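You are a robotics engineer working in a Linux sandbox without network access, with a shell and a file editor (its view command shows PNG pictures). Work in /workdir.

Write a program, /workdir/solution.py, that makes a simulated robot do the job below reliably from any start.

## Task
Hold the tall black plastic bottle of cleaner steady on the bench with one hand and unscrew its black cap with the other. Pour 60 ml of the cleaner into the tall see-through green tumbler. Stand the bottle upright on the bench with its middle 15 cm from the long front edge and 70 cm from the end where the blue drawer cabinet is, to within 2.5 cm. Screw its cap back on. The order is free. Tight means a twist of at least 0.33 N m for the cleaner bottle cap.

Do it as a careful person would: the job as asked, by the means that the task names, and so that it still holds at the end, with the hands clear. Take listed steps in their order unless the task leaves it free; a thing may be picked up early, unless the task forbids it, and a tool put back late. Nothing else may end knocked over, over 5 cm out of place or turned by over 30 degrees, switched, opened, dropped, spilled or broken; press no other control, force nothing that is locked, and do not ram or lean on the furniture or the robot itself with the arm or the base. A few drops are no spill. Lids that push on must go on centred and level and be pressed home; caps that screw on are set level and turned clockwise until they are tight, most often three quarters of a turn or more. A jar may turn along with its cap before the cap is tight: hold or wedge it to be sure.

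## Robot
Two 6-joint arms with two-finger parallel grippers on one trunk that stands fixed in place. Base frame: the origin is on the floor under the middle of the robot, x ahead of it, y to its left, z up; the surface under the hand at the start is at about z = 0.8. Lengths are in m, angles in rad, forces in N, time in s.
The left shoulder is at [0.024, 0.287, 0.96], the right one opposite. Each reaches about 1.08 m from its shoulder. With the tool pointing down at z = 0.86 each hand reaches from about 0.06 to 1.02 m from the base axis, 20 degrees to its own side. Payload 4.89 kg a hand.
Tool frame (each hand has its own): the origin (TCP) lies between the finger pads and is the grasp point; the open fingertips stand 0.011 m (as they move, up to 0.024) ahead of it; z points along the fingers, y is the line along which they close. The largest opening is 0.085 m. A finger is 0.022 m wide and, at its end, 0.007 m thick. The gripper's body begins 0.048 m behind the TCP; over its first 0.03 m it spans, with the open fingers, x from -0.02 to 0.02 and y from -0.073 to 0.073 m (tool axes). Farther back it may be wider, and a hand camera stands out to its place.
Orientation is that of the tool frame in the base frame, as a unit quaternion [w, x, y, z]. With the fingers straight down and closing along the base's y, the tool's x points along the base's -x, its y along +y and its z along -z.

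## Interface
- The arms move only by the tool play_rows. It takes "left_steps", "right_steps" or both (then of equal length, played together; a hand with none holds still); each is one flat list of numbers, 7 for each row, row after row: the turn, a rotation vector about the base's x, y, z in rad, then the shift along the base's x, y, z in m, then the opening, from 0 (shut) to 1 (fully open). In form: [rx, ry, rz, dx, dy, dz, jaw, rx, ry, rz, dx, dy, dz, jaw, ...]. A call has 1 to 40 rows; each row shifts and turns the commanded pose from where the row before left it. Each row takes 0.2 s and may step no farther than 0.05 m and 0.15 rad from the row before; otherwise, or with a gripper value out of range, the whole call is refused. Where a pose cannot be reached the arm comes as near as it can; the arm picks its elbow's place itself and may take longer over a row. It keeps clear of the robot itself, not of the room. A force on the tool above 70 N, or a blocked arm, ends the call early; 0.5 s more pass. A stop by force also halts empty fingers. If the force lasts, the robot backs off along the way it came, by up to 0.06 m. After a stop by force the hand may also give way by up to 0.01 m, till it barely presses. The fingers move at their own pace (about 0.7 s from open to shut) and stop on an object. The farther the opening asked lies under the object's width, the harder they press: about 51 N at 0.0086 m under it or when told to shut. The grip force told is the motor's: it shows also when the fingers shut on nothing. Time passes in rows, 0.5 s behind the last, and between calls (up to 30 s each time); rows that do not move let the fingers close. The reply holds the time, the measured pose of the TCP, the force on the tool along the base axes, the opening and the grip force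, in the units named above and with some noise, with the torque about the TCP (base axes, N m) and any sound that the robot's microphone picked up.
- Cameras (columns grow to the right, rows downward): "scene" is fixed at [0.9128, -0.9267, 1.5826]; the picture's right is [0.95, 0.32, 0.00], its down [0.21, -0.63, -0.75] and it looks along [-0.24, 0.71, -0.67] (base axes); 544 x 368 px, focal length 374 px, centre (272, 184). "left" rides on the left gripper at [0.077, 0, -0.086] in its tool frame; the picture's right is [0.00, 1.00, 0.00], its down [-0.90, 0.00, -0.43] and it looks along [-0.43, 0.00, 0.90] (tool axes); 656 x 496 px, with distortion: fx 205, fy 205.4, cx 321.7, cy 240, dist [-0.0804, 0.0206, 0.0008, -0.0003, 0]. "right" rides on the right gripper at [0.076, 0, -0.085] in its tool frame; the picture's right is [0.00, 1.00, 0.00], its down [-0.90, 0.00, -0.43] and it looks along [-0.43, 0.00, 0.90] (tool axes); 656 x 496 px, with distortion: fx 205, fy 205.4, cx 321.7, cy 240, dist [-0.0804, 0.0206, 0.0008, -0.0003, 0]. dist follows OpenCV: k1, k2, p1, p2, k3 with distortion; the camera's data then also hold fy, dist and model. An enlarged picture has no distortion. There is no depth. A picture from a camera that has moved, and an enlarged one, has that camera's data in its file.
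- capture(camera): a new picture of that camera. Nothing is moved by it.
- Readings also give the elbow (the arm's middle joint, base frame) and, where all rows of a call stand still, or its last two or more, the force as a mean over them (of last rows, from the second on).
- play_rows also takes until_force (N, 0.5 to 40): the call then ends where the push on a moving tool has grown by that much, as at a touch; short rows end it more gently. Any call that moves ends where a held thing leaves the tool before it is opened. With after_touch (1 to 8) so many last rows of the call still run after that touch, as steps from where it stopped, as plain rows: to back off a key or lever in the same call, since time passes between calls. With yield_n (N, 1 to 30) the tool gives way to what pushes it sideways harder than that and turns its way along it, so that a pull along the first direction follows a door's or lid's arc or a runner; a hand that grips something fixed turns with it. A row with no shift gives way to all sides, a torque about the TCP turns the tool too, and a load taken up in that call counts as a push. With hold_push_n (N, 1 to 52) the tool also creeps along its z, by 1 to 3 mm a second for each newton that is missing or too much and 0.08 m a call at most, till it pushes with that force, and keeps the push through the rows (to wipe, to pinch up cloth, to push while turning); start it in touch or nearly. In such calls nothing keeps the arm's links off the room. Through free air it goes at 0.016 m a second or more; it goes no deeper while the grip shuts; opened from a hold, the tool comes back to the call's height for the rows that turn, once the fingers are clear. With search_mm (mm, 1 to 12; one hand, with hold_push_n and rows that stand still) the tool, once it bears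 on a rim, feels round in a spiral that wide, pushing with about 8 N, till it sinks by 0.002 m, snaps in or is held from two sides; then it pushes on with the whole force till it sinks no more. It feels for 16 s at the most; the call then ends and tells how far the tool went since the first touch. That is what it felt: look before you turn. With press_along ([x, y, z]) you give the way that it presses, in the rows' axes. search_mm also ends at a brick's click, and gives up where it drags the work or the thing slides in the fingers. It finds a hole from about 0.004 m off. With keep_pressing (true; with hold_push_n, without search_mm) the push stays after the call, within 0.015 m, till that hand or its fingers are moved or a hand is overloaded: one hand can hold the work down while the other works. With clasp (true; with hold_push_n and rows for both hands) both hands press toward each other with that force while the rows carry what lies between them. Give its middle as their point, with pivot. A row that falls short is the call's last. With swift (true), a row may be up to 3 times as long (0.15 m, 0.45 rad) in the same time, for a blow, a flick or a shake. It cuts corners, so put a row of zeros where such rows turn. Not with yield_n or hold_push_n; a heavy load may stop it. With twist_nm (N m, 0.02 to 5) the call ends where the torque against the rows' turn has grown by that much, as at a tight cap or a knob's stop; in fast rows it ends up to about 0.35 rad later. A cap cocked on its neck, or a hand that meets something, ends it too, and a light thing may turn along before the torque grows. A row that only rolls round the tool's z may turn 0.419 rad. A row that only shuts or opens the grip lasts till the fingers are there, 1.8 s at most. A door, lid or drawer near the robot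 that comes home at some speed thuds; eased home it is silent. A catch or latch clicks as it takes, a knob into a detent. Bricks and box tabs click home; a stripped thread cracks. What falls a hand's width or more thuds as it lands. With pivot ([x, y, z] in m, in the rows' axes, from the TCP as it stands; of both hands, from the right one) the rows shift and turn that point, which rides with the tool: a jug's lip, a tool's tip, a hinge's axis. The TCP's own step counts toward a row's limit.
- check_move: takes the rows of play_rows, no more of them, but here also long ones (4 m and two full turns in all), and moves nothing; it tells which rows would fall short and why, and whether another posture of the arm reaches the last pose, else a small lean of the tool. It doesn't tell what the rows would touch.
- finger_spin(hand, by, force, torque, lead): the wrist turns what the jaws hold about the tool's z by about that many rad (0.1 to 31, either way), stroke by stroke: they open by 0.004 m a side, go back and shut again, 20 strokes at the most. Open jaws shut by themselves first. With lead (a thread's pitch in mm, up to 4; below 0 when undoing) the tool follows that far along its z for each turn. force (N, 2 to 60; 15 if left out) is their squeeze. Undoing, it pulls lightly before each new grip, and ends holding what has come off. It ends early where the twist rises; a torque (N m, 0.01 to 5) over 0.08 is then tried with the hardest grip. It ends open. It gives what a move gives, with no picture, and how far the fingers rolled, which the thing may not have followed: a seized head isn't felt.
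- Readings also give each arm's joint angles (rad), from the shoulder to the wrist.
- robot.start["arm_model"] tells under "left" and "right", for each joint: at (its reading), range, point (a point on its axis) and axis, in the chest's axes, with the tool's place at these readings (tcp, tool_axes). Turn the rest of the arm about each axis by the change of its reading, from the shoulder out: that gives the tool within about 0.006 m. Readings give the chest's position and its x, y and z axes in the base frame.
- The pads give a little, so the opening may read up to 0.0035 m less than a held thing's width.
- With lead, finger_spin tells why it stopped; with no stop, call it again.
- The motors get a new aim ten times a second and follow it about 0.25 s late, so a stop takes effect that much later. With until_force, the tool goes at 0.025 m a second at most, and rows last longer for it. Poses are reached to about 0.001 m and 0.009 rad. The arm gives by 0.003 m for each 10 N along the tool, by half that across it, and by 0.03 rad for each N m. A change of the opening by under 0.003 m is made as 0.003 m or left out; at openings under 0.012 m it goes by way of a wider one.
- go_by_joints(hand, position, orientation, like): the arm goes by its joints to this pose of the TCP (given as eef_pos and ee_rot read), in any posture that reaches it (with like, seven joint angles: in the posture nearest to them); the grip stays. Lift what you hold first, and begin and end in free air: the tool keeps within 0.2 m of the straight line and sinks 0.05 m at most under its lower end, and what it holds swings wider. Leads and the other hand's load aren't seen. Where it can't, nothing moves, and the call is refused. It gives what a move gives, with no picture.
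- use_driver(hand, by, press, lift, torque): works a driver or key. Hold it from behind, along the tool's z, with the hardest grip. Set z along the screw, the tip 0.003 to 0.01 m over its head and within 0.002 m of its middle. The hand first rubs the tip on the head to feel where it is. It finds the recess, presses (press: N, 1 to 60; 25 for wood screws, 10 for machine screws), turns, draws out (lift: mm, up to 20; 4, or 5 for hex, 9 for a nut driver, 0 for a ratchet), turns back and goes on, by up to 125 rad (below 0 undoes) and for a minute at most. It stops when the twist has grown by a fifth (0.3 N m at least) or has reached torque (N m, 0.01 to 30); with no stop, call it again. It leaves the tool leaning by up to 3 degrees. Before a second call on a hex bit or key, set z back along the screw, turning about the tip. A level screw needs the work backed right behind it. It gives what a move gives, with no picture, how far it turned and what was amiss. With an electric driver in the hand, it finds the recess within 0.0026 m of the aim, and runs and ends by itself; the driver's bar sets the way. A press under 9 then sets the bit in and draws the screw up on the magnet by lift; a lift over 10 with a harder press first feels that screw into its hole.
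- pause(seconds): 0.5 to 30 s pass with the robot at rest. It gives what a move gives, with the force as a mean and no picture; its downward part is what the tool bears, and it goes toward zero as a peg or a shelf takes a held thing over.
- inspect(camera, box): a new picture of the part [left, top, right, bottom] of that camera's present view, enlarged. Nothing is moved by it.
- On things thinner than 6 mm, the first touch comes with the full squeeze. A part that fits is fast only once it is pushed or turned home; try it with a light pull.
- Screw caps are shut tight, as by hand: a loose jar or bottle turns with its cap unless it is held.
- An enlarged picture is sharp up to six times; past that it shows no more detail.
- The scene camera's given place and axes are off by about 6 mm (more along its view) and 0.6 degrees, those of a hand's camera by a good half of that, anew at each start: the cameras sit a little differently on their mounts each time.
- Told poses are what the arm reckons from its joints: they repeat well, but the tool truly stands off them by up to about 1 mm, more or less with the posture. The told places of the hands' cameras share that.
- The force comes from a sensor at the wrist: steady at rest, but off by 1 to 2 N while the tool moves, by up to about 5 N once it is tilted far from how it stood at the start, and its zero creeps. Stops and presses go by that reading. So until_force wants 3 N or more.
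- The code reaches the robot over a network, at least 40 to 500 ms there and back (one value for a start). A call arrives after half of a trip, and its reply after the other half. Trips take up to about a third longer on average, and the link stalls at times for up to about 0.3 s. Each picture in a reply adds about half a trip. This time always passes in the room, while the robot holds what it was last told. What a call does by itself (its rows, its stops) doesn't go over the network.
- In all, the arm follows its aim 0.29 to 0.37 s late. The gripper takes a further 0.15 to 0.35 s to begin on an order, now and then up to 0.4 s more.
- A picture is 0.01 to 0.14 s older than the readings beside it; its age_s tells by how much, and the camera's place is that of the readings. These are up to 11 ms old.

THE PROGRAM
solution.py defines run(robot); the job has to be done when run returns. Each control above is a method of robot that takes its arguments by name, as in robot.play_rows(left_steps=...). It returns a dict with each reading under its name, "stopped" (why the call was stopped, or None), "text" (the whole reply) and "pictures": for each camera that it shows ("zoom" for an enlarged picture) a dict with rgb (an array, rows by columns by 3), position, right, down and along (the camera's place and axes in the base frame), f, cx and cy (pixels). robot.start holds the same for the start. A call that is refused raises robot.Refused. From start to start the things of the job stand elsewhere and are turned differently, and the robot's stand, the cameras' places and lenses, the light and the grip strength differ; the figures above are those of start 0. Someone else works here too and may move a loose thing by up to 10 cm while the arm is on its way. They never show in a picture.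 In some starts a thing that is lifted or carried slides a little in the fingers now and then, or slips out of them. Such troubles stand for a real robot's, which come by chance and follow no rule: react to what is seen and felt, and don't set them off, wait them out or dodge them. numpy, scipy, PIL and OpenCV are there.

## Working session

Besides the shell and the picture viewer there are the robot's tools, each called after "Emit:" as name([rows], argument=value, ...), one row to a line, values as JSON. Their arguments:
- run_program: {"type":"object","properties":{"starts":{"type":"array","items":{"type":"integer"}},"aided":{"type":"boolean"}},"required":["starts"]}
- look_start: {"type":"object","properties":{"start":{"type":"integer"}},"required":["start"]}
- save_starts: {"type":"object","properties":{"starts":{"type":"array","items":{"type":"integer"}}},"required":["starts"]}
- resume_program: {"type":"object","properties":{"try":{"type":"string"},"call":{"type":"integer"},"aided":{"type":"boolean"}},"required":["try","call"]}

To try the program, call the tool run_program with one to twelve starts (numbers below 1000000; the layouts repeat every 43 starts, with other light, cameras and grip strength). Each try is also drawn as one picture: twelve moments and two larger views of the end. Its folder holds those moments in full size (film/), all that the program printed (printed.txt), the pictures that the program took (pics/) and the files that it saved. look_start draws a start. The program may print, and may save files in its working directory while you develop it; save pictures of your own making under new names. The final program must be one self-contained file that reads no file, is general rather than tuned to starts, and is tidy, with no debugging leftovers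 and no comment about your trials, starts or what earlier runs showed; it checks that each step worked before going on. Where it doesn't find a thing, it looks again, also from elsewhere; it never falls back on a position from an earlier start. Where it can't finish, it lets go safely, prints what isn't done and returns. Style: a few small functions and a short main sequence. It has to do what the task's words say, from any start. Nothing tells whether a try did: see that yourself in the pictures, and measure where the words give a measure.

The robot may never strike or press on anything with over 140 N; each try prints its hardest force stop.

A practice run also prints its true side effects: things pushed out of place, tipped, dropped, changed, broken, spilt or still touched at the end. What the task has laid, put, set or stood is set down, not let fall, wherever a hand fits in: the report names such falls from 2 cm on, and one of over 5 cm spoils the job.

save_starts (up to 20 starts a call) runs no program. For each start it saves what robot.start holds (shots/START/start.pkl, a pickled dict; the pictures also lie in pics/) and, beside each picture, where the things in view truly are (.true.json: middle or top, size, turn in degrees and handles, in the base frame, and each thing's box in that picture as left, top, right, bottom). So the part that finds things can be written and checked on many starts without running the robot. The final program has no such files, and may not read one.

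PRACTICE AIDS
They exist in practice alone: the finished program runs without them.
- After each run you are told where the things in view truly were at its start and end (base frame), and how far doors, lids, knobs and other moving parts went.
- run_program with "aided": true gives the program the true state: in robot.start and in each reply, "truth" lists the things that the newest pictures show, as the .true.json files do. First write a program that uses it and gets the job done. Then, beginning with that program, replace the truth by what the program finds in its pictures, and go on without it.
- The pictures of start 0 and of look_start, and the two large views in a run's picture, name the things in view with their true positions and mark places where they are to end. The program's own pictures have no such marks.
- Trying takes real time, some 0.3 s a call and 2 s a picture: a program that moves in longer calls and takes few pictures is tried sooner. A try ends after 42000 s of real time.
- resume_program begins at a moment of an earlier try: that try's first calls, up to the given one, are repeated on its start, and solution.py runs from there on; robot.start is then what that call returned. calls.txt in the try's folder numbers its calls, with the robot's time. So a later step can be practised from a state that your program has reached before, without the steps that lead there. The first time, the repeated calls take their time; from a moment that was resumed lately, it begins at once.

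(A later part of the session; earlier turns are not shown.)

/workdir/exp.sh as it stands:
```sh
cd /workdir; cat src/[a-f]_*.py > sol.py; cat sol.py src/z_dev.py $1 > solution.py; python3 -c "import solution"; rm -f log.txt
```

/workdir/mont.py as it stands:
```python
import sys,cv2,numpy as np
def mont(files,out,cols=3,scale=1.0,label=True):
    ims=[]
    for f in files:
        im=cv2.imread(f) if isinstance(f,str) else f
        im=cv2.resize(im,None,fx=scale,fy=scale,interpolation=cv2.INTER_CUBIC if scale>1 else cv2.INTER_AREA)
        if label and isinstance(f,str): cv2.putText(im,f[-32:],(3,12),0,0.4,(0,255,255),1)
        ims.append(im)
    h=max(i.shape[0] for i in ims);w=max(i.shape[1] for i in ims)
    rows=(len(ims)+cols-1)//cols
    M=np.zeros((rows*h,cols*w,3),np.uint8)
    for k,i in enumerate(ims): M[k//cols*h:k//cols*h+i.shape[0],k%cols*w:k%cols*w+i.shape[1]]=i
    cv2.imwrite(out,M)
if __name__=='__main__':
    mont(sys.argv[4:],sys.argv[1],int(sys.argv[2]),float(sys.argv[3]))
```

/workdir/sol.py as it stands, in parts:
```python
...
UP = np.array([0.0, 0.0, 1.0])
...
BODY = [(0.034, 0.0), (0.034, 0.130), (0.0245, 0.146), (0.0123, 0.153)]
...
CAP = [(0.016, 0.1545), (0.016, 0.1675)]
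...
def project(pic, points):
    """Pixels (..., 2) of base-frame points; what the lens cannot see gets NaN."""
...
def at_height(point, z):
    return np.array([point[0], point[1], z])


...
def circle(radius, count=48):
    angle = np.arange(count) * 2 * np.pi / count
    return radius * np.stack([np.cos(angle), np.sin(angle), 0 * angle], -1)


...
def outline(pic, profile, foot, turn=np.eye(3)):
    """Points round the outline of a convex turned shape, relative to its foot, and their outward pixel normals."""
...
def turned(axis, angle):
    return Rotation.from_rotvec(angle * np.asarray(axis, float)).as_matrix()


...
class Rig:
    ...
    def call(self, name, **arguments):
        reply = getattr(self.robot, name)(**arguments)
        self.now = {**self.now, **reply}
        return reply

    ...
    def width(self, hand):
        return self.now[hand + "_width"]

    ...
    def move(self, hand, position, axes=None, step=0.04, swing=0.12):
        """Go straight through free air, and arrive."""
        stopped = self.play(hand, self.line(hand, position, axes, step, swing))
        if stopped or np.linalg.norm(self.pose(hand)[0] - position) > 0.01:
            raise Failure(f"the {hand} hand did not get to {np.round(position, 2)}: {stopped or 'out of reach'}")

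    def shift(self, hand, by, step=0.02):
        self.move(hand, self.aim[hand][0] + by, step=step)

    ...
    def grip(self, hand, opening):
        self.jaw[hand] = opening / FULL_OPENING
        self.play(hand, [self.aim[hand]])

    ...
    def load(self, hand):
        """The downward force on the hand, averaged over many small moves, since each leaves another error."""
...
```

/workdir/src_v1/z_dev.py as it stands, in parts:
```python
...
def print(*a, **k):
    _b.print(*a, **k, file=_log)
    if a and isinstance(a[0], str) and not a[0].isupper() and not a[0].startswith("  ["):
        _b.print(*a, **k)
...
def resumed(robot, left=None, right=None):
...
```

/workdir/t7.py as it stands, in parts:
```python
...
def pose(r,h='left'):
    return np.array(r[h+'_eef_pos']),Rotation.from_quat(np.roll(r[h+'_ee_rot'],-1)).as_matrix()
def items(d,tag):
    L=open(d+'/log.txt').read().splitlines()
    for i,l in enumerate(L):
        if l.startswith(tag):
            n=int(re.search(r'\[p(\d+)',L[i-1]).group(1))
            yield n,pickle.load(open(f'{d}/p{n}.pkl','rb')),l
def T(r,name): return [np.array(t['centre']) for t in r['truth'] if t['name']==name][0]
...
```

```bash
cd /workdir; for s in 12 13 16; do echo "=== $s"; sed -n '/LEFTERROR/p;/^Poured/,$p' runs/021_start$s/log.txt | sed "s/, 'tumbler.*//; s/play_rows stopped: stopped//; s/the force on the tool changed.*/touch/" | cut -c1-170; grep MOUTH runs/021_start$s/log.txt | tr '\n' ' '; echo; done; echo == 21;  sed -n '/^SPIN it/,/^Trouble/p' runs/021_start21/log.txt | cut -c1-200
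```

```text
=== 12
LEFTERROR [0.0048 0.0049 0.0034]
Poured 60 ml.
  [134 t=256.7  in row 20 (left hand): touch
  [p135 t=256.7 left {' bottle': ([0.478, -0.096, 0.883], 2)
PART neck [ 0.476  -0.0904  0.9627] [-0.0022  0.0065 -0.0023] 0.8176958
STAND [-0.0035  0.0011 -0.0002]
  [p139 t=261.6 left {' bottle': ([0.479, -0.096, 0.882], 0)
PART neck [ 0.4956 -0.1236  0.965 ] [ 0.0174 -0.0267  0.    ] 0.7371701
  [p141 t=263.2 left {' bottle': ([0.479, -0.096, 0.882], 0)
PART neck [ 0.4936 -0.1216  0.965 ] [-0.002  0.002  0.   ] 0.6574838
  [147 t=277.7  in row 5 (left hand): touch
  [p148 t=277.7 left {' bottle': ([0.48, -0.095, 0.883], 1)
PART neck [ 0.4785 -0.0896  0.9625] [-0.0032  0.009  -0.0057] 0.843032
STAND [-0.0001 -0.0006  0.003 ]
  [p152 t=282.6 left {' bottle': ([0.481, -0.096, 0.882], 0)
PART neck [ 0.504  -0.1216  0.965 ] [ 0.0223 -0.0231  0.    ] 0.70826876
  [p154 t=284.1 left {' bottle': ([0.481, -0.096, 0.882], 0)
PART neck [ 0.4979 -0.1149  0.965 ] [-0.0061  0.0067  0.    ] 0.715016
  [p156 t=285.4 left {' bottle': ([0.481, -0.096, 0.882], 0)
PART neck [ 0.4939 -0.119   0.965 ] [-0.004  -0.0041  0.    ] 0.7073829
  [162 t=299.2  in row 4 (left hand): touch
  [p163 t=299.2 left {' bottle': ([0.481, -0.096, 0.884], 2)
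PART neck [ 0.4782 -0.0903  0.9626] [-0.0039  0.0095 -0.008 ] 0.8287344
STAND [ 0.0009 -0.0018  0.0055]
  [p167 t=304.0 left {' bottle': ([0.483, -0.098, 0.882], 0)
PART neck [ 0.4986 -0.1235  0.965 ] [ 0.0165 -0.0236  0.    ] 0.7593873
  [p169 t=305.5 left {' bottle': ([0.483, -0.098, 0.882], 0)
PART neck [ 0.4951 -0.1183  0.965 ] [-0.0035  0.0052  0.    ] 0.75065875
  [p171 t=306.8 left {' bottle': ([0.483, -0.098, 0.882], 0)
PART neck [ 0.4963 -0.1202  0.965 ] [ 0.0012 -0.0019  0.    ] 0.75569993
  [177 t=321.4  in row 6 (left hand): touch
  [p178 t=321.4 left {' bottle': ([0.48, -0.096, 0.883], 0)
PART neck [ 0.4797 -0.0916  0.962 ] [-0.0017  0.0077 -0.0025] 0.79611546
STAND [-0.0001 -0.0014 -0.0006]
  [p182 t=326.4 left {' bottle': ([0.48, -0.096, 0.882], 0)
PART neck [ 0.4951 -0.1208  0.965 ] [ 0.0137 -0.0215  0.    ] 0.7605529
  [p184 t=327.9 left {' bottle': ([0.48, -0.096, 0.882], 0)
PART neck [ 0.493  -0.1177  0.965 ] [-0.002  0.003  0.   ] 0.7206206
Trouble: the bottle could not be stood at its place
  [191 t=354.2  in row 23 (right hand): touch
  [194 t=359.4  in row 6 (left hand): touch
Not done: standing the bottle at its place, screwing the cap on.
MOUTH [ 0.0935  0.0036 -0.0099] MOUTH [ 0.0875 -0.0009 -0.0177] MOUTH [ 0.0875 -0.0011 -0.0185] MOUTH [ 0.088  -0.0012 -0.0189] MOUTH [ 0.0879 -0.0012 -0.0187] MOUTH [ 0.0876 -0.001  -0.0182] MOUTH [ 0.0873 -0.0012 -0.0187] 
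=== 13
LEFTERROR [-0.0011 -0.0028  0.0016]
Poured 58 ml.
  [122 t=271.9  in row 16 (left hand): touch
  [p123 t=271.9 left {' bottle': ([0.533, -0.203, 0.884], 2)
PART neck [ 0.5322 -0.2029  0.9656] [-0.0023  0.0025 -0.0069] 0.84022224
STAND [-0.0008 -0.002   0.0075]
  [p127 t=278.4 left {' bottle': ([0.534, -0.205, 0.882], 0)
PART neck [ 0.5351 -0.2066  0.965 ] [ 0.0006 -0.0013  0.    ] 0.7739304
  [133 t=294.2  in row 6 (left hand): touch
  [p134 t=294.2 left {' bottle': ([0.534, -0.203, 0.883], 0)
PART neck [ 0.533  -0.2013  0.9649] [-0.0022  0.0044 -0.0001] 0.8244675
STAND [ 0.0003 -0.0019 -0.0001]
  [p138 t=300.6 left {' bottle': ([0.534, -0.203, 0.882], 0)
PART neck [ 0.5378 -0.2087  0.965 ] [ 0.0027 -0.003   0.    ] 0.8128791
  [144 t=316.3  in row 6 (left hand): touch
  [p145 t=316.3 left {' bottle': ([0.535, -0.202, 0.883], 0)
PART neck [ 0.5336 -0.2002  0.9648] [-0.0025  0.0044 -0.0007] 0.8336686
STAND [ 0.0011 -0.0007  0.0005]
  [p149 t=322.7 left {' bottle': ([0.534, -0.201, 0.882], 0)
PART neck [ 0.5362 -0.2043  0.965 ] [0.0002 0.0003 0.    ] 0.8109693
  [155 t=338.5  in row 6 (left hand): touch
  [p156 t=338.5 left {' bottle': ([0.534, -0.202, 0.883], 0)
PART neck [ 0.5329 -0.2003  0.9649] [-0.0025  0.0042 -0.0005] 0.8116009
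STAND [ 0.0004 -0.0009  0.0003]
  [p160 t=344.7 left {' bottle': ([0.534, -0.202, 0.882], 0)
PART neck [ 0.5342 -0.202   0.965 ] [-0.0012  0.0025  0.    ] 0.74371064
Trouble: the bottle could not be stood at its place
  [167 t=373.0  in row 23 (right hand): touch
  [170 t=379.2  in row 6 (left hand): touch
Not done: standing the bottle at its place, screwing the cap on.
MOUTH [ 0.0885 -0.0031 -0.0109] MOUTH [ 0.085   0.0007 -0.0197] MOUTH [ 0.0856  0.0006 -0.0196] MOUTH [ 0.0854  0.0006 -0.0194] MOUTH [ 0.0854  0.0008 -0.0192] 
=== 16
LEFTERROR [-0.001   0.0042  0.0131]
Poured 59 ml.
  [122 t=240.6  in row 20 (left hand): touch
  [p123 t=240.6 left {' bottle': ([0.538, -0.144, 0.883], 0)
PART neck [ 0.5349 -0.1382  0.9623] [-0.0015  0.0044 -0.001 ] 0.8416009
STAND [-0.0011  0.002  -0.0017]
  [p127 t=245.6 left {' bottle': ([0.538, -0.144, 0.882], 0)
PART neck [ 0.5679 -0.1823  0.965 ] [ 0.0315 -0.0398  0.    ] 0.5401671
  [p129 t=247.4 left {' bottle': ([0.538, -0.144, 0.882], 0)
PART neck [ 0.5519 -0.1746  0.965 ] [-0.016   0.0076  0.    ] 0.53984857
  [p131 t=248.8 left {' bottle': ([0.538, -0.144, 0.882], 0)
PART neck [ 0.5647 -0.1753  0.965 ] [ 0.0128 -0.0006  0.    ] 0.52414024
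  [p133 t=250.2 left {' bottle': ([0.538, -0.144, 0.882], 0)
PART neck [ 0.5634 -0.1784  0.965 ] [-0.0013 -0.0031  0.    ] 0.52255344
  [139 t=264.2  in row 6 (left hand): touch
  [p140 t=264.2 left {' bottle': ([0.536, -0.142, 0.883], 0)
PART neck [ 0.5341 -0.1375  0.9623] [-0.0038  0.0077 -0.0033] 0.85076505
STAND [ 0.0004 -0.0007  0.0006]
  [p144 t=269.4 left {' bottle': ([0.536, -0.142, 0.882], 0)
PART neck [ 0.5684 -0.184   0.965 ] [ 0.0305 -0.0388  0.    ] 0.541778
  [p146 t=271.1 left {' bottle': ([0.536, -0.142, 0.882], 0)
PART neck [ 0.5493 -0.1713  0.965 ] [-0.019   0.0127  0.    ] 0.53686225
  [p148 t=272.8 left {' bottle': ([0.536, -0.142, 0.882], 0)
PART neck [ 0.5585 -0.1833  0.965 ] [ 0.0092 -0.012   0.    ] 0.524597
  [p150 t=274.2 left {' bottle': ([0.536, -0.142, 0.882], 0)
PART neck [ 0.5615 -0.1719  0.965 ] [0.003  0.0114 0.    ] 0.5415692
Trouble: the open bottle is not found standing
  [152 t=288.8  in row 23 (right hand): touch
Not done: standing the bottle at its place, screwing the cap on.
MOUTH [0.0881 0.004  0.0013] MOUTH [ 0.0887 -0.     -0.0128] MOUTH [ 0.0887 -0.0004 -0.0128] MOUTH [ 0.0887 -0.0006 -0.0148] MOUTH [ 0.0886 -0.0008 -0.0148] 
== 21
SPIN it has come off its thread and is still held -8.727 [ 0.4872 -0.1038  0.9868] 0.032 0.0629
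  [p90 t=161.7 left {' bottle': ([0.488, -0.104, 0.883], 0), 'tumbler': ([0.897, 0.168, 0.846], 0), 'tle cap': ([0.488, -0.284, 0.992], 0)}]
PART neck [ 0.4867 -0.1074  0.9629] [-0.0015 -0.0021 -0.0029] 0.8000803
MOUTH [ 0.0871  0.0024 -0.01  ]
LEFTERROR [-0.0021  0.0031  0.0032]
  [p93 t=170.0 left {' bottle': ([0.59, 0.173, 0.957], 2), 'tumbler': ([0.897, 0.168, 0.846], 0), 'tle cap': ([0.488, -0.284, 0.992], 0)}]
  [p94 t=170.0 left {' bottle': ([0.59, 0.173, 0.957], 2), 'tumbler': ([0.897, 0.168, 0.846], 0), 'tle cap': ([0.488, -0.284, 0.992], 0)}]
RIM [0.8952 0.1735 0.8915] [0.8929 0.1728 0.8922] 0.8988392949104309 0.11995396
  [p96 t=178.2 left {' bottle': ([0.792, 0.074, 0.963], 77), 'tumbler': ([0.897, 0.168, 0.846], 0), 'tle cap': ([0.488, -0.284, 0.992], 0)}]
PART neck [0.9026 0.1841 0.9845] [ 0.0152  0.0169 -0.0091] 0.26761618
  [p98 t=179.8 left {' bottle': ([0.792, 0.075, 0.973], 77), 'tumbler': ([0.897, 0.168, 0.846], 0), 'tle cap': ([0.488, -0.284, 0.992], 0)}]
PART neck [0.9019 0.1844 0.9924] [ 0.0148  0.0171 -0.0108] 0.27271664
Trouble: the bottle's open neck is not seen in the left hand
```

```bash
cd /workdir; cat > pv.py <<'E'
"""pv.py out cols scale spec... ; spec = rundir:TAG:index or rundir:pN"""
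from t7 import *
from mont import mont
ims=[]
for spec in sys.argv[4:]:
    d,*k=spec.split(':'); d=glob.glob('runs/'+d.replace('_','_start'))[0]
    if len(k)==1: n=int(k[0][1:]);p,r=pickle.load(open(f'{d}/{k[0]}.pkl','rb'))
    else: n,(p,r),l=list(items(d,k[0].replace('_',' ')))[int(k[1])]
    im=np.ascontiguousarray((255*(p['rgb'][:,:,::-1]/255.)**0.7).astype(np.uint8));cv2.putText(im,f'{spec} p{n}',(3,22),0,0.7,(0,255,255),2);ims.append(im)
mont(ims,sys.argv[1],int(sys.argv[2]),float(sys.argv[3]))
E
python3 pv.py v/a.png 3 0.75 021_16:PART_neck:0 021_12:PART_neck:0 021_21:PART_neck:1 021_16:p127 021_10:PART_cap:0 020_9:PART_cap:0; grep -h -E 'PART cap|SEATED' runs/021*/log.txt
```

```text
PART cap [ 0.5208 -0.3091  1.0068] [ 0.0002  0.0001 -0.0008] 0.5534912
SEATED [-0.0008  0.      0.004 ] [ 0.0002  0.0001 -0.0008]
PART cap [ 0.4186 -0.2143  1.0083] [0.0001 0.0001 0.0002] 0.44183722
SEATED [ 0.0001 -0.0004  0.0038] [0.0001 0.0001 0.0002]
PART cap [ 0.5199 -0.1142  1.0068] [ 0.002   0.0013 -0.0008] 0.55434746
SEATED [ 0.0007 -0.0005  0.0036] [ 0.002   0.0013 -0.0008]
PART cap [ 0.4174 -0.2684  1.0077] [0.0005 0.0003 0.0002] 0.57718503
SEATED [ 0.001  -0.0004  0.004 ] [0.0005 0.0003 0.0002]
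PART cap [ 0.4172 -0.1697  1.002 ] [-0.0017 -0.0011 -0.0055] 0.46235538
SEATED [-0.0028  0.0008 -0.0042] [-0.0017 -0.0011 -0.0055]
PART cap [ 0.4782 -0.1677  1.0066] [ 0.0013  0.0009 -0.001 ] 0.4270999
SEATED [-0.0001  0.0013  0.003 ] [ 0.0013  0.0009 -0.001 ]
PART cap [ 0.5636 -0.3199  1.0051] [ 0.0006  0.0004 -0.0027] 0.5424481
SEATED [ 0.0002 -0.0019  0.0008] [ 0.0006  0.0004 -0.0027]
PART cap [ 0.5222 -0.3166  1.0062] [ 0.0009  0.0006 -0.0014] 0.5515135
SEATED [-0.0002 -0.0055  0.0035] [ 0.0009  0.0006 -0.0014]
PART cap [ 0.4703 -0.1674  1.0077] [0.0011 0.0007 0.0005] 0.5450544
SEATED [-0.0001 -0.0006  0.0035] [0.0011 0.0007 0.0005]
```

View /workdir/v/a.png

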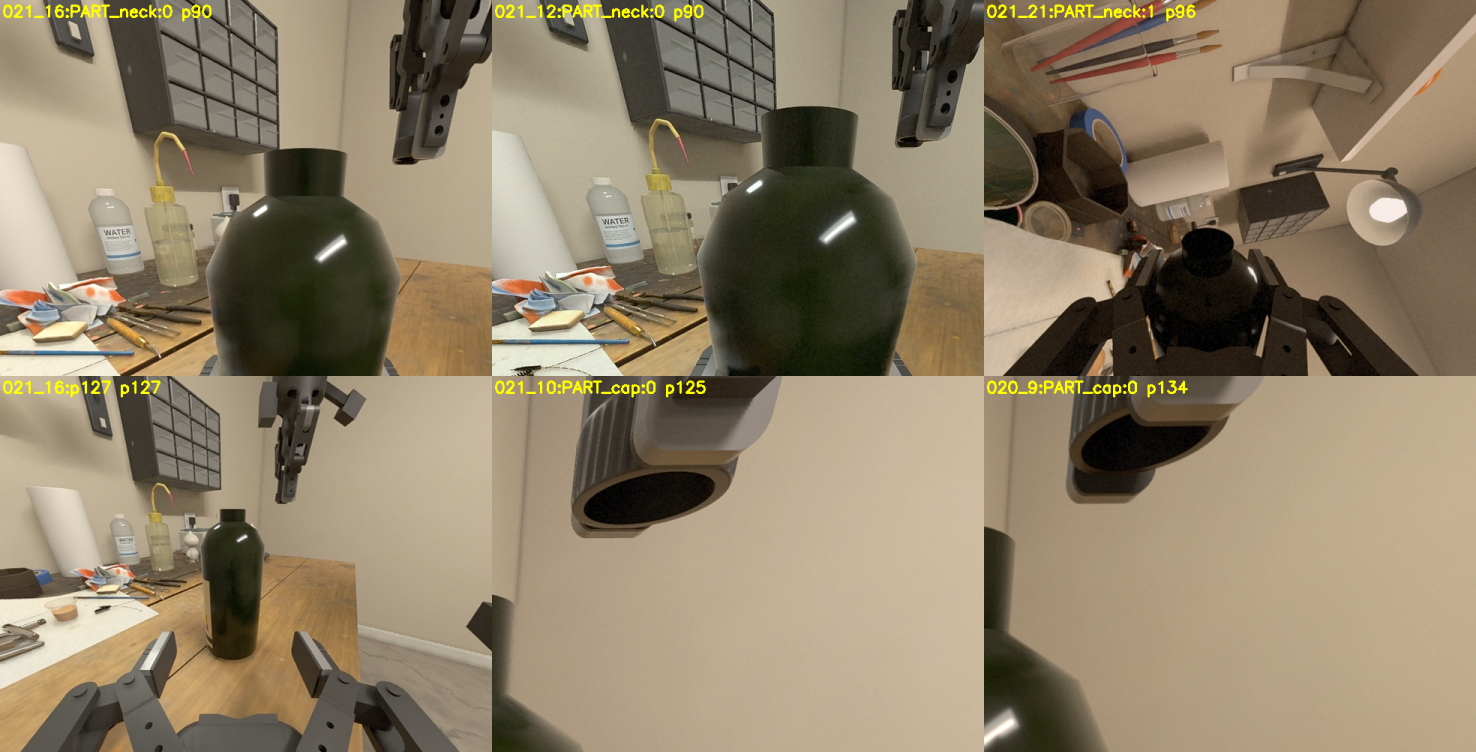

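```bash
cd /workdir; cat > t13.py <<'E'
from t7 import *
def nums(l): return [float(x) for x in re.findall(r'-?\d+\.\d*(?:e-?\d+)?',l)]
for d in sorted(glob.glob('runs/02[01]_*')):
    out=[]
    B=list(items(d,'BOTTLE'))
    for n,(p,r),l in B[-4:]:
        v=nums(l); out.append(np.r_[(np.array(v[:2])-T(r,'cleaner bottle')[:2])*1000,v[3]*100])
    n,(p,r),l=B[-1]; b0=T(r,'cleaner bottle')
    n,(p,r),l=list(items(d,'PART neck'))[0]; b1=T(r,'cleaner bottle'); here,ax=pose(r)
    print(d[5:].ljust(12),*out[1:],'moved',(b1-b0)@ax*1000,'in hand',(b1-here)@ax*1000)
E
python3 t13.py; sed -n '/^LEFTERROR/,/^RIM/p' runs/021_start21/log.txt | cut -c1-100; sed -n 88,96p runs/021_start21/calls.txt | cut -c1-200; tail -32 runs/021_start20/log.txt | grep -v '^  .p' | cut -c1-150 | tail -9
```

```text
020_start0   [-2.5  1.3 38.4] [-4.5  0.3 34.3] [-3.9  1.1 33.1] moved [1.  3.3 1.5] in hand [ 7.6  0.  -8.7]
020_start4   [ 0.8 -0.6 64.5] [ 1.3 -1.1 61.1] [ 1.2 -1.4 64.3] moved [ 1.  -0.3  1.4] in hand [  7.8  -1.  -13.6]
020_start9   [-0.1  0.5 52.7] [-0.1  0.  46.9] [-0.1  0.8 51.1] moved [1. 0. 0.] in hand [  8.    0.1 -11.8]
021_start10  [ 0.6 -0.8 52.6] [ 0.6 -0.8 45.6] [ 0.2 -1.  51.1] moved [1.  0.5 0.8] in hand [  8.4   0.5 -11.5]
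021_start11  [-2.   0.3 43.4] [-2.   1.3 38.9] [ 3.5 -1.  38.1] moved [ 1.  -1.1  1.9] in hand [  8.5   0.2 -13.4]
021_start12  [-0.3  1.3 62.5] [ 0.2  1.8 61.4] [ 0.1  5.  43.2] moved [ 1.  -1.7  1.1] in hand [ 9.8  0.5 -7.1]
021_start13  [-1.1  0.6 62. ] [-1.1  0.6 57.5] [-0.8  0.8 62.3] moved [1.  0.5 0.8] in hand [  7.6  -0.  -10.4]
021_start14  [-0.5  0.8 64.4] [ 0.   0.8 65.3] [-0.1  1.  66.6] moved [1.  1.4 0.3] in hand [  7.8   1.3 -11.2]
021_start15  [-0.8  0.5 49.6] [-0.3  0.5 49.8] [-0.2 -0.4 54. ] moved [ 1. -0.  0.] in hand [  7.5  -0.6 -12.7]
021_start16  [ 0.1  0.2 46.3] [ 0.1 -1.3 41.1] [-2.   4.  43.1] moved [-0.  -0.3  1.4] in hand [ 9.1 -0.2 -6.2]
021_start17  [-0.6 -0.2 64.5] [-1.1 -0.2 64. ] [ 0.7 -0.2 45. ] moved [-1.  -1.4 -0.3] in hand [  8.8  -1.2 -12.7]
021_start18  [-0.4 -0.7 41.3] [ 1.6 -3.2 38. ] [ 0.9 -3.2 38.5] moved [1.  1.1 1.7] in hand [  7.   -0.  -13.9]
021_start19  [ 1.5 -0.5 63. ] [ 3.   0.5 59.4] [ 1.6 -1.5 43.6] moved [-1.1  0.2  2.2] in hand [  9.3   0.2 -12.6]
021_start20  [ 0.2 -0.1 62.9] [ 0.7 -0.1 63.9] [ 1.   0.  67.6] moved [1.  0.5 0.8] in hand [  8.    0.2 -11.9]
021_start21  [-0.1  1.2 63.9] [-0.1  1.2 62. ] [ 0.5  0.9 66.3] moved [ 1.  -0.8  0.5] in hand [  7.2  -0.6 -12.2]
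LEFTERROR [-0.0021  0.0031  0.0032]
  [p93 t=170.0 left {' bottle': ([0.59, 0.173, 0.957], 2), 'tumbler': ([0.897, 0.168, 0.846], 0), 't
  [p94 t=170.0 left {' bottle': ([0.59, 0.173, 0.957], 2), 'tumbler': ([0.897, 0.168, 0.846], 0), 't
RIM [0.8952 0.1735 0.8915] [0.8929 0.1728 0.8922] 0.8988392949104309 0.11995396
88 158.9 s play_rows
89 161.7 s play_rows
90 161.8 s inspect
91 166.2 s play_rows
92 170.0 s play_rows
93 170.1 s inspect
94 170.5 s inspect
95 178.2 s play_rows
96 178.3 s inspect
Poured 60 ml.
  [122 t=231.2 play_rows stopped: stopped in row 18 (left hand): the force on the tool changed by as much as was asked; the commanded pose now lies on
PART neck [ 0.5361 -0.2481  0.9649] [ 0.0005  0.0021 -0.0003] 0.8227388
STAND [-0.0023 -0.0003  0.0001]
PART cap [ 0.5222 -0.3166  1.0062] [ 0.0009  0.0006 -0.0014] 0.5515135
SEATED [-0.0002 -0.0055  0.0035] [ 0.0009  0.0006 -0.0014]
  [131 t=289.8 finger_spin stopped: the twist at the wrist rose to the torque asked for]
SPIN the twist at the wrist rose to the torque asked for 5.393 [ 0.5347 -0.2495  0.9752] 0.0481 0.0645
Done.
```

```bash
cd /workdir; cat > t14.py <<'E'
from t7 import *
from mont import mont
ims=[]
for d,k in (('020_start0',1),('021_start18',-4),('021_start11',1),('021_start14',1),('020_start0',-1),('021_start12',-1),('021_start16',-1),('021_start19',-1)):
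    n,(p,r),l=list(items('runs/'+d,'BOTTLE'))[k]
    foot=at_height(T(r,'cleaner bottle'),0.8)
    pts,nm=outline(p,BODY+CAP,foot); px=project(p,foot+pts); c=px.mean(0).astype(int)
    im=(255*(p['rgb'][:,:,::-1]/255.)**0.7).astype(np.uint8)
    im=cv2.resize(im[c[1]-70:c[1]+70,c[0]-55:c[0]+55],None,fx=3.4,fy=3.4,interpolation=cv2.INTER_CUBIC)
    for q in px[::3]: cv2.circle(im,tuple(((q-c+[55.5,70.5])*3.4).astype(int).tolist()),1,(0,0,255),-1)
    cv2.putText(im,d+' '+l.split()[-1][:4],(3,22),0,0.7,(0,255,255),2);ims.append(im)
mont(ims,'v/a.png',4,1.0)
E
python3 t14.py
```

```text
(no output)
```

View /workdir/v/a.png

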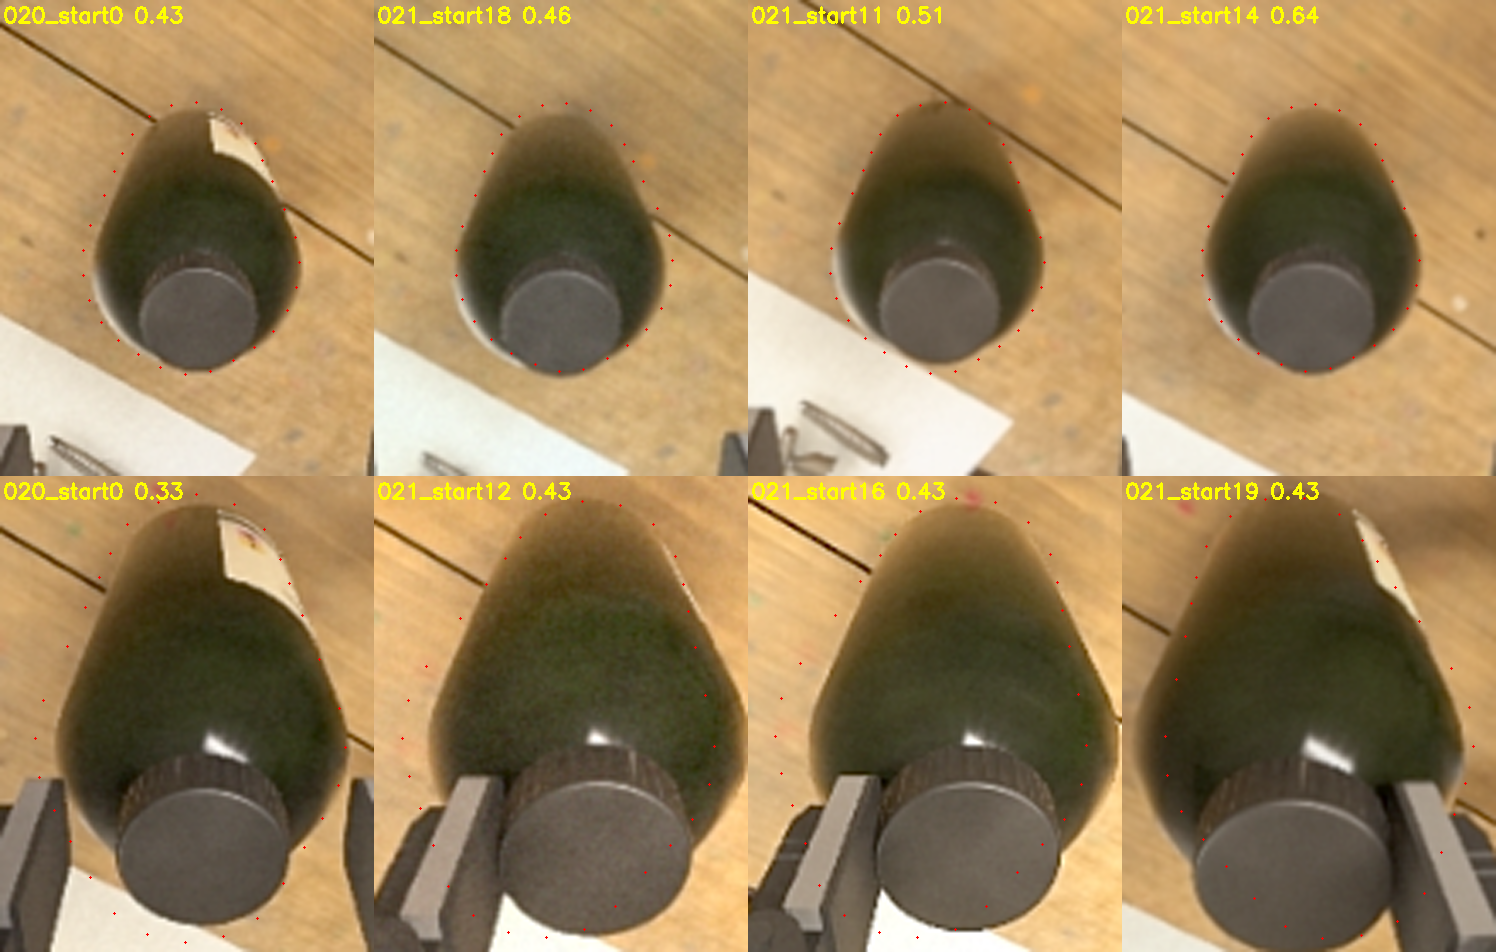

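```bash
cd /workdir; cat > t15.py <<'E'
from t7 import *
np.set_printoptions(precision=4)
for d in sorted(glob.glob('runs/021_*')):
    B=list(items(d,'BOTTLE'))
    L=open(d+'/log.txt').read()
    n,(p,r),l=B[-1]; here,ax=pose(r,'right')
    tilt=[t['tilt'] for t in r['truth'] if t['name']=='cleaner bottle'][0]
    print(d[5:],re.findall(r'SET (\[.*\])',L),re.findall(r'ERROR (\[.*\])',L)[0],'hand',here,'cap in hand',((T(r,'cleaner bottle cap')-here)@ax*1000).round(1),tilt,r['right_width'],r['right_ft_force'])
E
python3 t15.py
```

```text
021_start10 ['[ 0.5356 -0.2439  0.9772]'] [0.0026 0.0044 0.    ] hand [ 0.5357 -0.244   0.9774] cap in hand [-1.1 -0.7 15.4] 0 0.0547 [-0.5, 0.5, 0.2]
021_start11 ['[ 0.4349 -0.1471  0.9771]'] [0.0027 0.0014 0.    ] hand [ 0.435  -0.1469  0.977 ] cap in hand [ 0.8  0.4 15. ] 0 0.0549 [0.5, -0.4, 0.1]
021_start12 ['[ 0.4821 -0.0964  0.9771]'] [0.0035 0.0025 0.    ] hand [ 0.4811 -0.0965  0.9768] cap in hand [  1.  -10.7  12.8] 5 0.0547 [0.2, -0.6, -1.0]
021_start13 ['[ 0.5347 -0.2047  0.9765]'] [ 0.0021 -0.0035  0.    ] hand [ 0.5344 -0.2041  0.9767] cap in hand [-1.4 -0.8 14.7] 0 0.0549 [-0.1, 0.2, 0.2]
021_start14 ['[ 0.5372 -0.0469  0.9774]'] [-0.0008  0.0003  0.    ] hand [ 0.5373 -0.0469  0.9774] cap in hand [ 0.8 -0.7 15.4] 0 0.0554 [0.6, 0.0, 0.5]
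021_start15 ['[ 0.4314 -0.1964  0.9778]'] [0.0045 0.0017 0.    ] hand [ 0.4313 -0.1963  0.9779] cap in hand [-0.3 -1.  15.9] 0 0.0547 [0.1, 0.2, 0.2]
021_start16 ['[ 0.5375 -0.1438  0.9763]'] [0.0016 0.0031 0.    ] hand [ 0.5375 -0.1439  0.976 ] cap in hand [ -0. -12.  12.] 5 0.0555 [0.4, -0.7, -0.2]
021_start17 ['[ 0.4344 -0.1028  0.9762]'] [ 0.0012 -0.0002  0.    ] hand [ 0.4344 -0.1029  0.9758] cap in hand [-0.8 11.3 11.8] 4 0.0547 [0.1, 0.1, -0.3]
021_start18 ['[ 0.4919 -0.0994  0.9767]'] [-0.0009  0.0006  0.    ] hand [ 0.4919 -0.0996  0.9767] cap in hand [-0.4  0.5 14.7] 0 0.0548 [0.1, -0.3, 0.2]
021_start19 ['[ 0.5814 -0.2511  0.9767]'] [ 0.0002 -0.0011  0.    ] hand [ 0.5813 -0.2511  0.9764] cap in hand [-1.8 10.8 12.4] 5 0.0547 [-0.4, 0.8, -0.6]
021_start20 ['[ 0.5373 -0.2496  0.9769]'] [-0.0024  0.0004  0.    ] hand [ 0.5373 -0.2495  0.977 ] cap in hand [ 0.5 -0.3 15. ] 0 0.0548 [-0.2, -0.9, -0.3]
021_start21 ['[ 0.4875 -0.1025  0.9768]'] [ 0.0004 -0.0036  0.    ] hand [ 0.4866 -0.1025  0.9768] cap in hand [ 0.4 -1.5 14.8] 0 0.0547 [0.7, 0.1, -0.2]
```

```bash
cd /workdir; grep -B3 -A4 '^SET' runs/021_start12/log.txt | cut -c1-160; sed -n 72,86p runs/021_start12/calls.txt; cat > x4.py <<'E'

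def state(rig,tag):
    r=rig.call("capture",camera="right"); here,ax=rig.pose("right")
    t={t['name']:t for t in r['truth']}
    f=rig.call("pause",seconds=0.5)
    print("s",tag,rig.width("right"),((np.array(t['cleaner bottle cap']['centre'])-here)@ax*1000).round(1),t['cleaner bottle']['tilt'],f["right_ft_force"],f["right_finger_force"])
def run(robot):
    rig=resumed(robot,right=0.0)
    state(rig,"held")
    for w in (0.036,0.042,0.055):
        rig.grip("right",w); state(rig,w)
    rig.call("inspect",camera="right",box=[240,200,400,320])
    rig.shift("right",0.004*UP); state(rig,"up4")
    rig.shift("right",0.01*UP); state(rig,"up14")
    rig.shift("right",0.03*UP); state(rig,"up44")
E
sh exp.sh x4.py
```

```text
BOTTLE [0.4942 0.0458 0.8   ] 0.6143326
LOAD right 2.9791666666666665 0.2915178191618634
  [77 t=91.4 play_rows stopped: stopped in row 8 (right hand): the force on the tool changed by as much as was asked; the commanded pose now lies on the row's l
SET [ 0.4821 -0.0964  0.9771] 237.24566768603466
  [p81 t=97.7 right {' bottle': ([0.49, -0.112, 0.885], 5), 'tumbler': ([0.897, 0.168, 0.846], 0), 'tle cap': ([0.486, -0.106, 0.964], 5)}]
BOTTLE [ 0.4901 -0.107   0.8   ] 0.43186024
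  [86 t=149.9 finger_spin stopped: it has come off its thread and is still held]
SPIN it has come off its thread and is still held -8.727 [ 0.491  -0.1114  0.9886] 0.0319 0.0648
72 83.6 s play_rows
73 84.5 s play_rows
74 85.5 s play_rows
75 86.5 s play_rows
76 89.2 s play_rows
77 91.4 s play_rows
78 93.0 s play_rows
79 95.9 s play_rows
80 97.7 s play_rows
81 97.8 s capture
82 99.2 s play_rows
83 104.8 s play_rows
84 106.3 s play_rows
85 107.7 s play_rows
86 149.9 s finger_spin
```

Emit:
resume_program(try="021_start12", call=77, aided=true)

```text
start 12: the program ran to its end; ended at 108 s after 24 calls; force stops 0; side effects: none; picture: runs/022_start12/film.png
truly, at the start (base frame, m): cleaner bottle middle [0.494, 0.044, 0.882], turned -79.0 degrees; rinse tumbler middle [0.897, 0.168, 0.846], turned -90.0 degrees; front bench strip top [0.48, 0.0, 0.8], turned -90.0 degrees; cleaner bottle cap middle [0.494, 0.044, 0.962], turned -79.0 degrees; spout cap middle [0.868, -0.315, 0.931], turned -90.0 degrees
truly, at the end (base frame, m): cleaner bottle middle [0.502, -0.128, 0.882], turned -70.0 degrees; rinse tumbler middle [0.897, 0.168, 0.846], turned -90.0 degrees; front bench strip top [0.48, 0.0, 0.8], turned -90.0 degrees; cleaner bottle cap middle [0.502, -0.128, 0.962], turned -70.0 degrees; spray trigger middle [0.775, 0.6, 0.897], slid to -0.0 (shut 0.0, open 0.003); whole airbrush middle [0.765, 0.6, 0.877], turned -90.0 degrees; big cleaning brush middle [0.739, -0.08, 0.804], turned -4.0 degrees; small cleaning brush middle [0.724, -0.067, 0.803], turned -51.0 degrees; airbrush handle middle [0.707, 0.074, 0.806], turned -6.0 degrees; small plastic cup middle [0.767, -0.002, 0.816], turned -90.0 degrees; wooden clay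 tool middle [0.774, -0.149, 0.805], turned -94.0 degrees; air hose middle [0.745, 0.597, 0.813]; airbrush body middle [0.756, 0.053, 0.808], turned 101.0 degrees; steel pick middle [0.781, -0.167, 0.803], turned -85.0 degrees; regulator knob middle [0.941, 0.55, 0.984], turned to 0.0 degrees (shut 0.0, open 280.0); sculpting spatula middle [0.789, -0.178, 0.802], turned -84.0 degrees
truly, parts that move: turntable plate turns from 0 (shut) to 360 (open) degrees: 0 at the start, 0 to 0 on the way, 0 at the end; spray trigger slides from 0 (shut) to 3 (open) mm: -0 at the start, -0 to -0 on the way, -0 at the end; regulator knob turns from 0 (shut) to 280 (open) degrees: 0 at the start, 0 to 0 on the way, 0 at the end; pliers handle turns from 0 (shut) to 28 (open) degrees: -0 at the start, -0 to -0 on the way, -0 at the end
s held 0.0325 [ 0.6 -0.5 15.1] 1 [-0.3, 0.0, -3.1] 59.8
s 0.036 0.0359 [ 1.2 -1.3 14.7] 1 [-0.1, -0.4, -1.3] 0.2
s 0.042 0.042 [ 1.2 -4.7 14.3] 1 [-0.4, -0.1, -1.5] 0.1
s 0.055 0.0547 [  0.7 -10.9  13.3] 5 [-0.1, -0.6, -0.2] 0.6
s up4 0.0547 [  0.8 -10.8  16.2] 8 [0.0, -0.9, -0.2] 0.0
s up14 0.0547 [  0.1 -12.2  27. ] 8 [-0.1, -0.5, -0.5] 0.6
s up44 0.0547 [ -0.3 -37.4  58.8] 0 [-0.3, 0.2, -0.6] 0.2
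```

```bash
cd /workdir; ls runs/022_start12/pics runs/022_start12/*.pkl; python3 pv.py v/a.png 2 1.0 022_12:p1 022_12:p10 022_12:p12 022_12:p17
```

```text
runs/022_start12/p1.pkl
runs/022_start12/p10.pkl
runs/022_start12/p12.pkl
runs/022_start12/p14.pkl
runs/022_start12/p17.pkl
runs/022_start12/p20.pkl
runs/022_start12/p4.pkl
runs/022_start12/p7.pkl

runs/022_start12/pics:
095_left.json
095_left.png
096_right.json
096_right.png
097_right.json
097_right.png
100_right.json
100_right.png
104_right.json
104_right.png
107_right.json
107_right.png
109_zoom.json
109_zoom.png
111_right.json
111_right.png
115_right.json
115_right.png
118_right.json
118_right.png
```

```bash
cd /workdir; python3 - <<'E'
from t7 import *
from mont import mont
ims=[]
for n in (1,4,7,10,14,17):
    p,r=pickle.load(open(f'runs/022_start12/p{n}.pkl','rb'))
    im=(255*(p['rgb'][140:330,230:420,::-1]/255.)**0.6).astype(np.uint8)
    ims.append(cv2.resize(im,None,fx=2.5,fy=2.5,interpolation=cv2.INTER_CUBIC))
mont(ims,'v/b.png',3,1.0)
E
```

```text
(no output)
```

View /workdir/v/a.png

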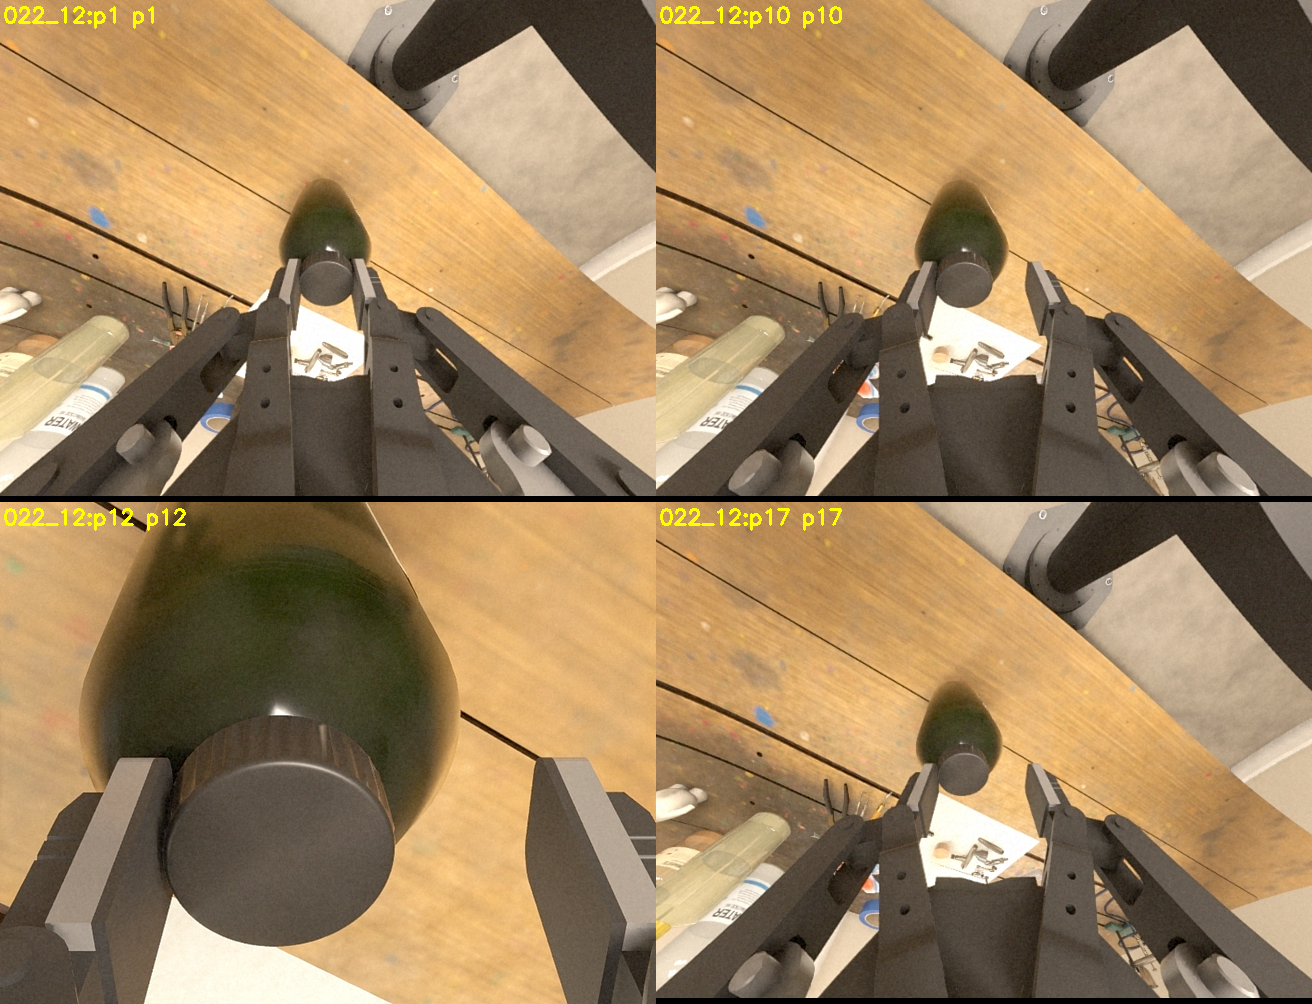

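```bash
cd /workdir; cat > x4.py <<'E'

def state(rig,tag):
    r=rig.call("capture",camera="right"); here,ax=rig.pose("right")
    t={t['name']:t for t in r['truth']}
    f=rig.call("pause",seconds=0.5)
    print("s",tag,rig.width("right"),here[2],((np.array(t['cleaner bottle cap']['centre'])-here)@ax*1000).round(1),((np.array(t['cleaner bottle']['centre'])-here)@ax*1000).round(1),t['cleaner bottle']['foot_top_z'],t['cleaner bottle']['tilt'],f["right_ft_force"],f["right_finger_force"])
def run(robot):
    rig=resumed(robot,right=0.0)
    state(rig,"held")
    for k in range(2):
        rig.shift("right",-0.001*UP); state(rig,"down")
    for w in (0.036,0.042,0.055):
        rig.grip("right",w); state(rig,w)
    rig.shift("right",0.04*UP); state(rig,"up44")
E
sh exp.sh x4.py
```

```text
(no output)
```

Emit:
resume_program(try="021_start12", call=77, aided=true)

```text
start 12: the program ran to its end; ended at 108 s after 23 calls; force stops 0; side effects: none; picture: runs/023_start12/film.png
truly, at the start (base frame, m): cleaner bottle middle [0.494, 0.044, 0.882], turned -79.0 degrees; rinse tumbler middle [0.897, 0.168, 0.846], turned -90.0 degrees; front bench strip top [0.48, 0.0, 0.8], turned -90.0 degrees; cleaner bottle cap middle [0.494, 0.044, 0.962], turned -79.0 degrees; spout cap middle [0.868, -0.315, 0.931], turned -90.0 degrees
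truly, at the end (base frame, m): cleaner bottle middle [0.52, -0.15, 0.882], turned -62.0 degrees; rinse tumbler middle [0.897, 0.168, 0.846], turned -90.0 degrees; front bench strip top [0.48, 0.0, 0.8], turned -90.0 degrees; cleaner bottle cap middle [0.52, -0.15, 0.962], turned -62.0 degrees; spray trigger middle [0.775, 0.6, 0.897], slid to -0.0 (shut 0.0, open 0.003); whole airbrush middle [0.765, 0.6, 0.877], turned -90.0 degrees; big cleaning brush middle [0.739, -0.08, 0.804], turned -4.0 degrees; small cleaning brush middle [0.724, -0.067, 0.803], turned -51.0 degrees; airbrush handle middle [0.707, 0.074, 0.806], turned -6.0 degrees; small plastic cup middle [0.767, -0.002, 0.816], turned -90.0 degrees; wooden clay tool middle [0.774, -0.149, 0.805], turned -94.0 degrees; air hose middle [0.745, 0.597, 0.813]; airbrush body middle [0.756, 0.053, 0.808], turned 101.0 degrees; steel pick middle [0.781, -0.167, 0.803], turned -85.0 degrees; sculpting spatula middle [0.789, -0.178, 0.802], turned -84.0 degrees; paper towel middle [0.775, 0.018, 0.803], its own corners [[0.65, 0.156, 0.8], [0.647, -0.098, 0.8], [0.899, -0.127, 0.8], [0.894, 0.14, 0.833]], 100% lying open
truly, parts that move: spray trigger slides from 0 (shut) to 3 (open) mm: -0 at the start, -0 to -0 on the way, -0 at the end
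s held 0.0325 0.9771 [ 0.6 -0.5 15.1] [ 0.6 -0.7 94.1] [0.8, 0.966] 1 [-0.3, 0.0, -3.1] 59.8
s down 0.0325 0.9769 [ 0.7 -0.3 14.9] [ 0.7 -0.5 93.9] [0.8, 0.966] 0 [0.1, -0.2, -0.5] 59.8
s down 0.0325 0.9769 [ 0.7 -0.2 14.9] [ 0.7 -0.3 93.9] [0.8, 0.966] 0 [0.3, -0.5, 2.4] 59.2
s 0.036 0.0359 0.9765 [ 1.5 -2.  14.5] [ 0.7 -2.8 93.5] [0.8, 0.966] 1 [-0.5, -0.1, -1.6] 0.0
s 0.042 0.042 0.9763 [ 0.9 -4.7 14.3] [ 0.7 -6.4 93.3] [0.8, 0.966] 1 [-0.7, 0.3, -2.3] 0.0
s 0.055 0.0547 0.9769 [  0.5 -10.8  12.8] [ -0.2 -17.7  91.8] [0.799, 0.971] 5 [-0.6, -0.6, -0.4] 0.3
s up44 0.0547 1.0152 [ -3.6 -65.9  53. ] [ -3.5 -66.2 133. ] [0.8, 0.965] 0 [-0.3, 0.0, -0.4] 0.1
```

```bash
cd /workdir; grep -E '\[p4[0-9]|\[p5[0-9]' runs/021_start12/log.txt | cut -c1-40; sed -n 44,52p runs/021_start12/calls.txt; cat > x4.py <<'E'

def state(rig,tag):
    r=rig.call("capture",camera="right"); here,ax=rig.pose("right")
    t={t['name']:t for t in r['truth']}
    f=rig.call("pause",seconds=0.5)
    print("s",tag,rig.width("right"),here[2],((np.array(t['cleaner bottle cap']['centre'])-here)@ax*1000).round(1),((np.array(t['cleaner bottle']['centre'])-here)@ax*1000).round(1),t['cleaner bottle']['yaw'],t['cleaner bottle']['tilt'],f["right_ft_force"],f["right_finger_force"])
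def run(robot):
    rig=resumed(robot,right=0.0)
    rig.shift("right",-0.001*UP)
    rig.grip("right",0.038); state(rig,"open")
    here,ax=rig.aim["right"]
    for a in (0.15,0.3,0):
        rig.move("right",here,ax@turned(UP,a)); state(rig,f"rolled{a}")
    rig.grip("right",0.055); state(rig,"open")
    rig.grip("right",0.029); state(rig,"gentle")
    rig.grip("right",0.055); state(rig,"open")
    rig.grip("right",0.0); state(rig,"hard")
    rig.grip("right",0.055); state(rig,"open")
E
sh exp.sh x4.py
```

```text
  [p47 t=56.7 right {' bottle': ([0.494,
  [p49 t=59.7 right {' bottle': ([0.494,
44 51.8 s play_rows
45 52.8 s play_rows
46 56.7 s play_rows
47 56.8 s capture
48 59.7 s play_rows
49 59.7 s capture
50 62.1 s play_rows
51 63.5 s play_rows
52 64.4 s play_rows
```

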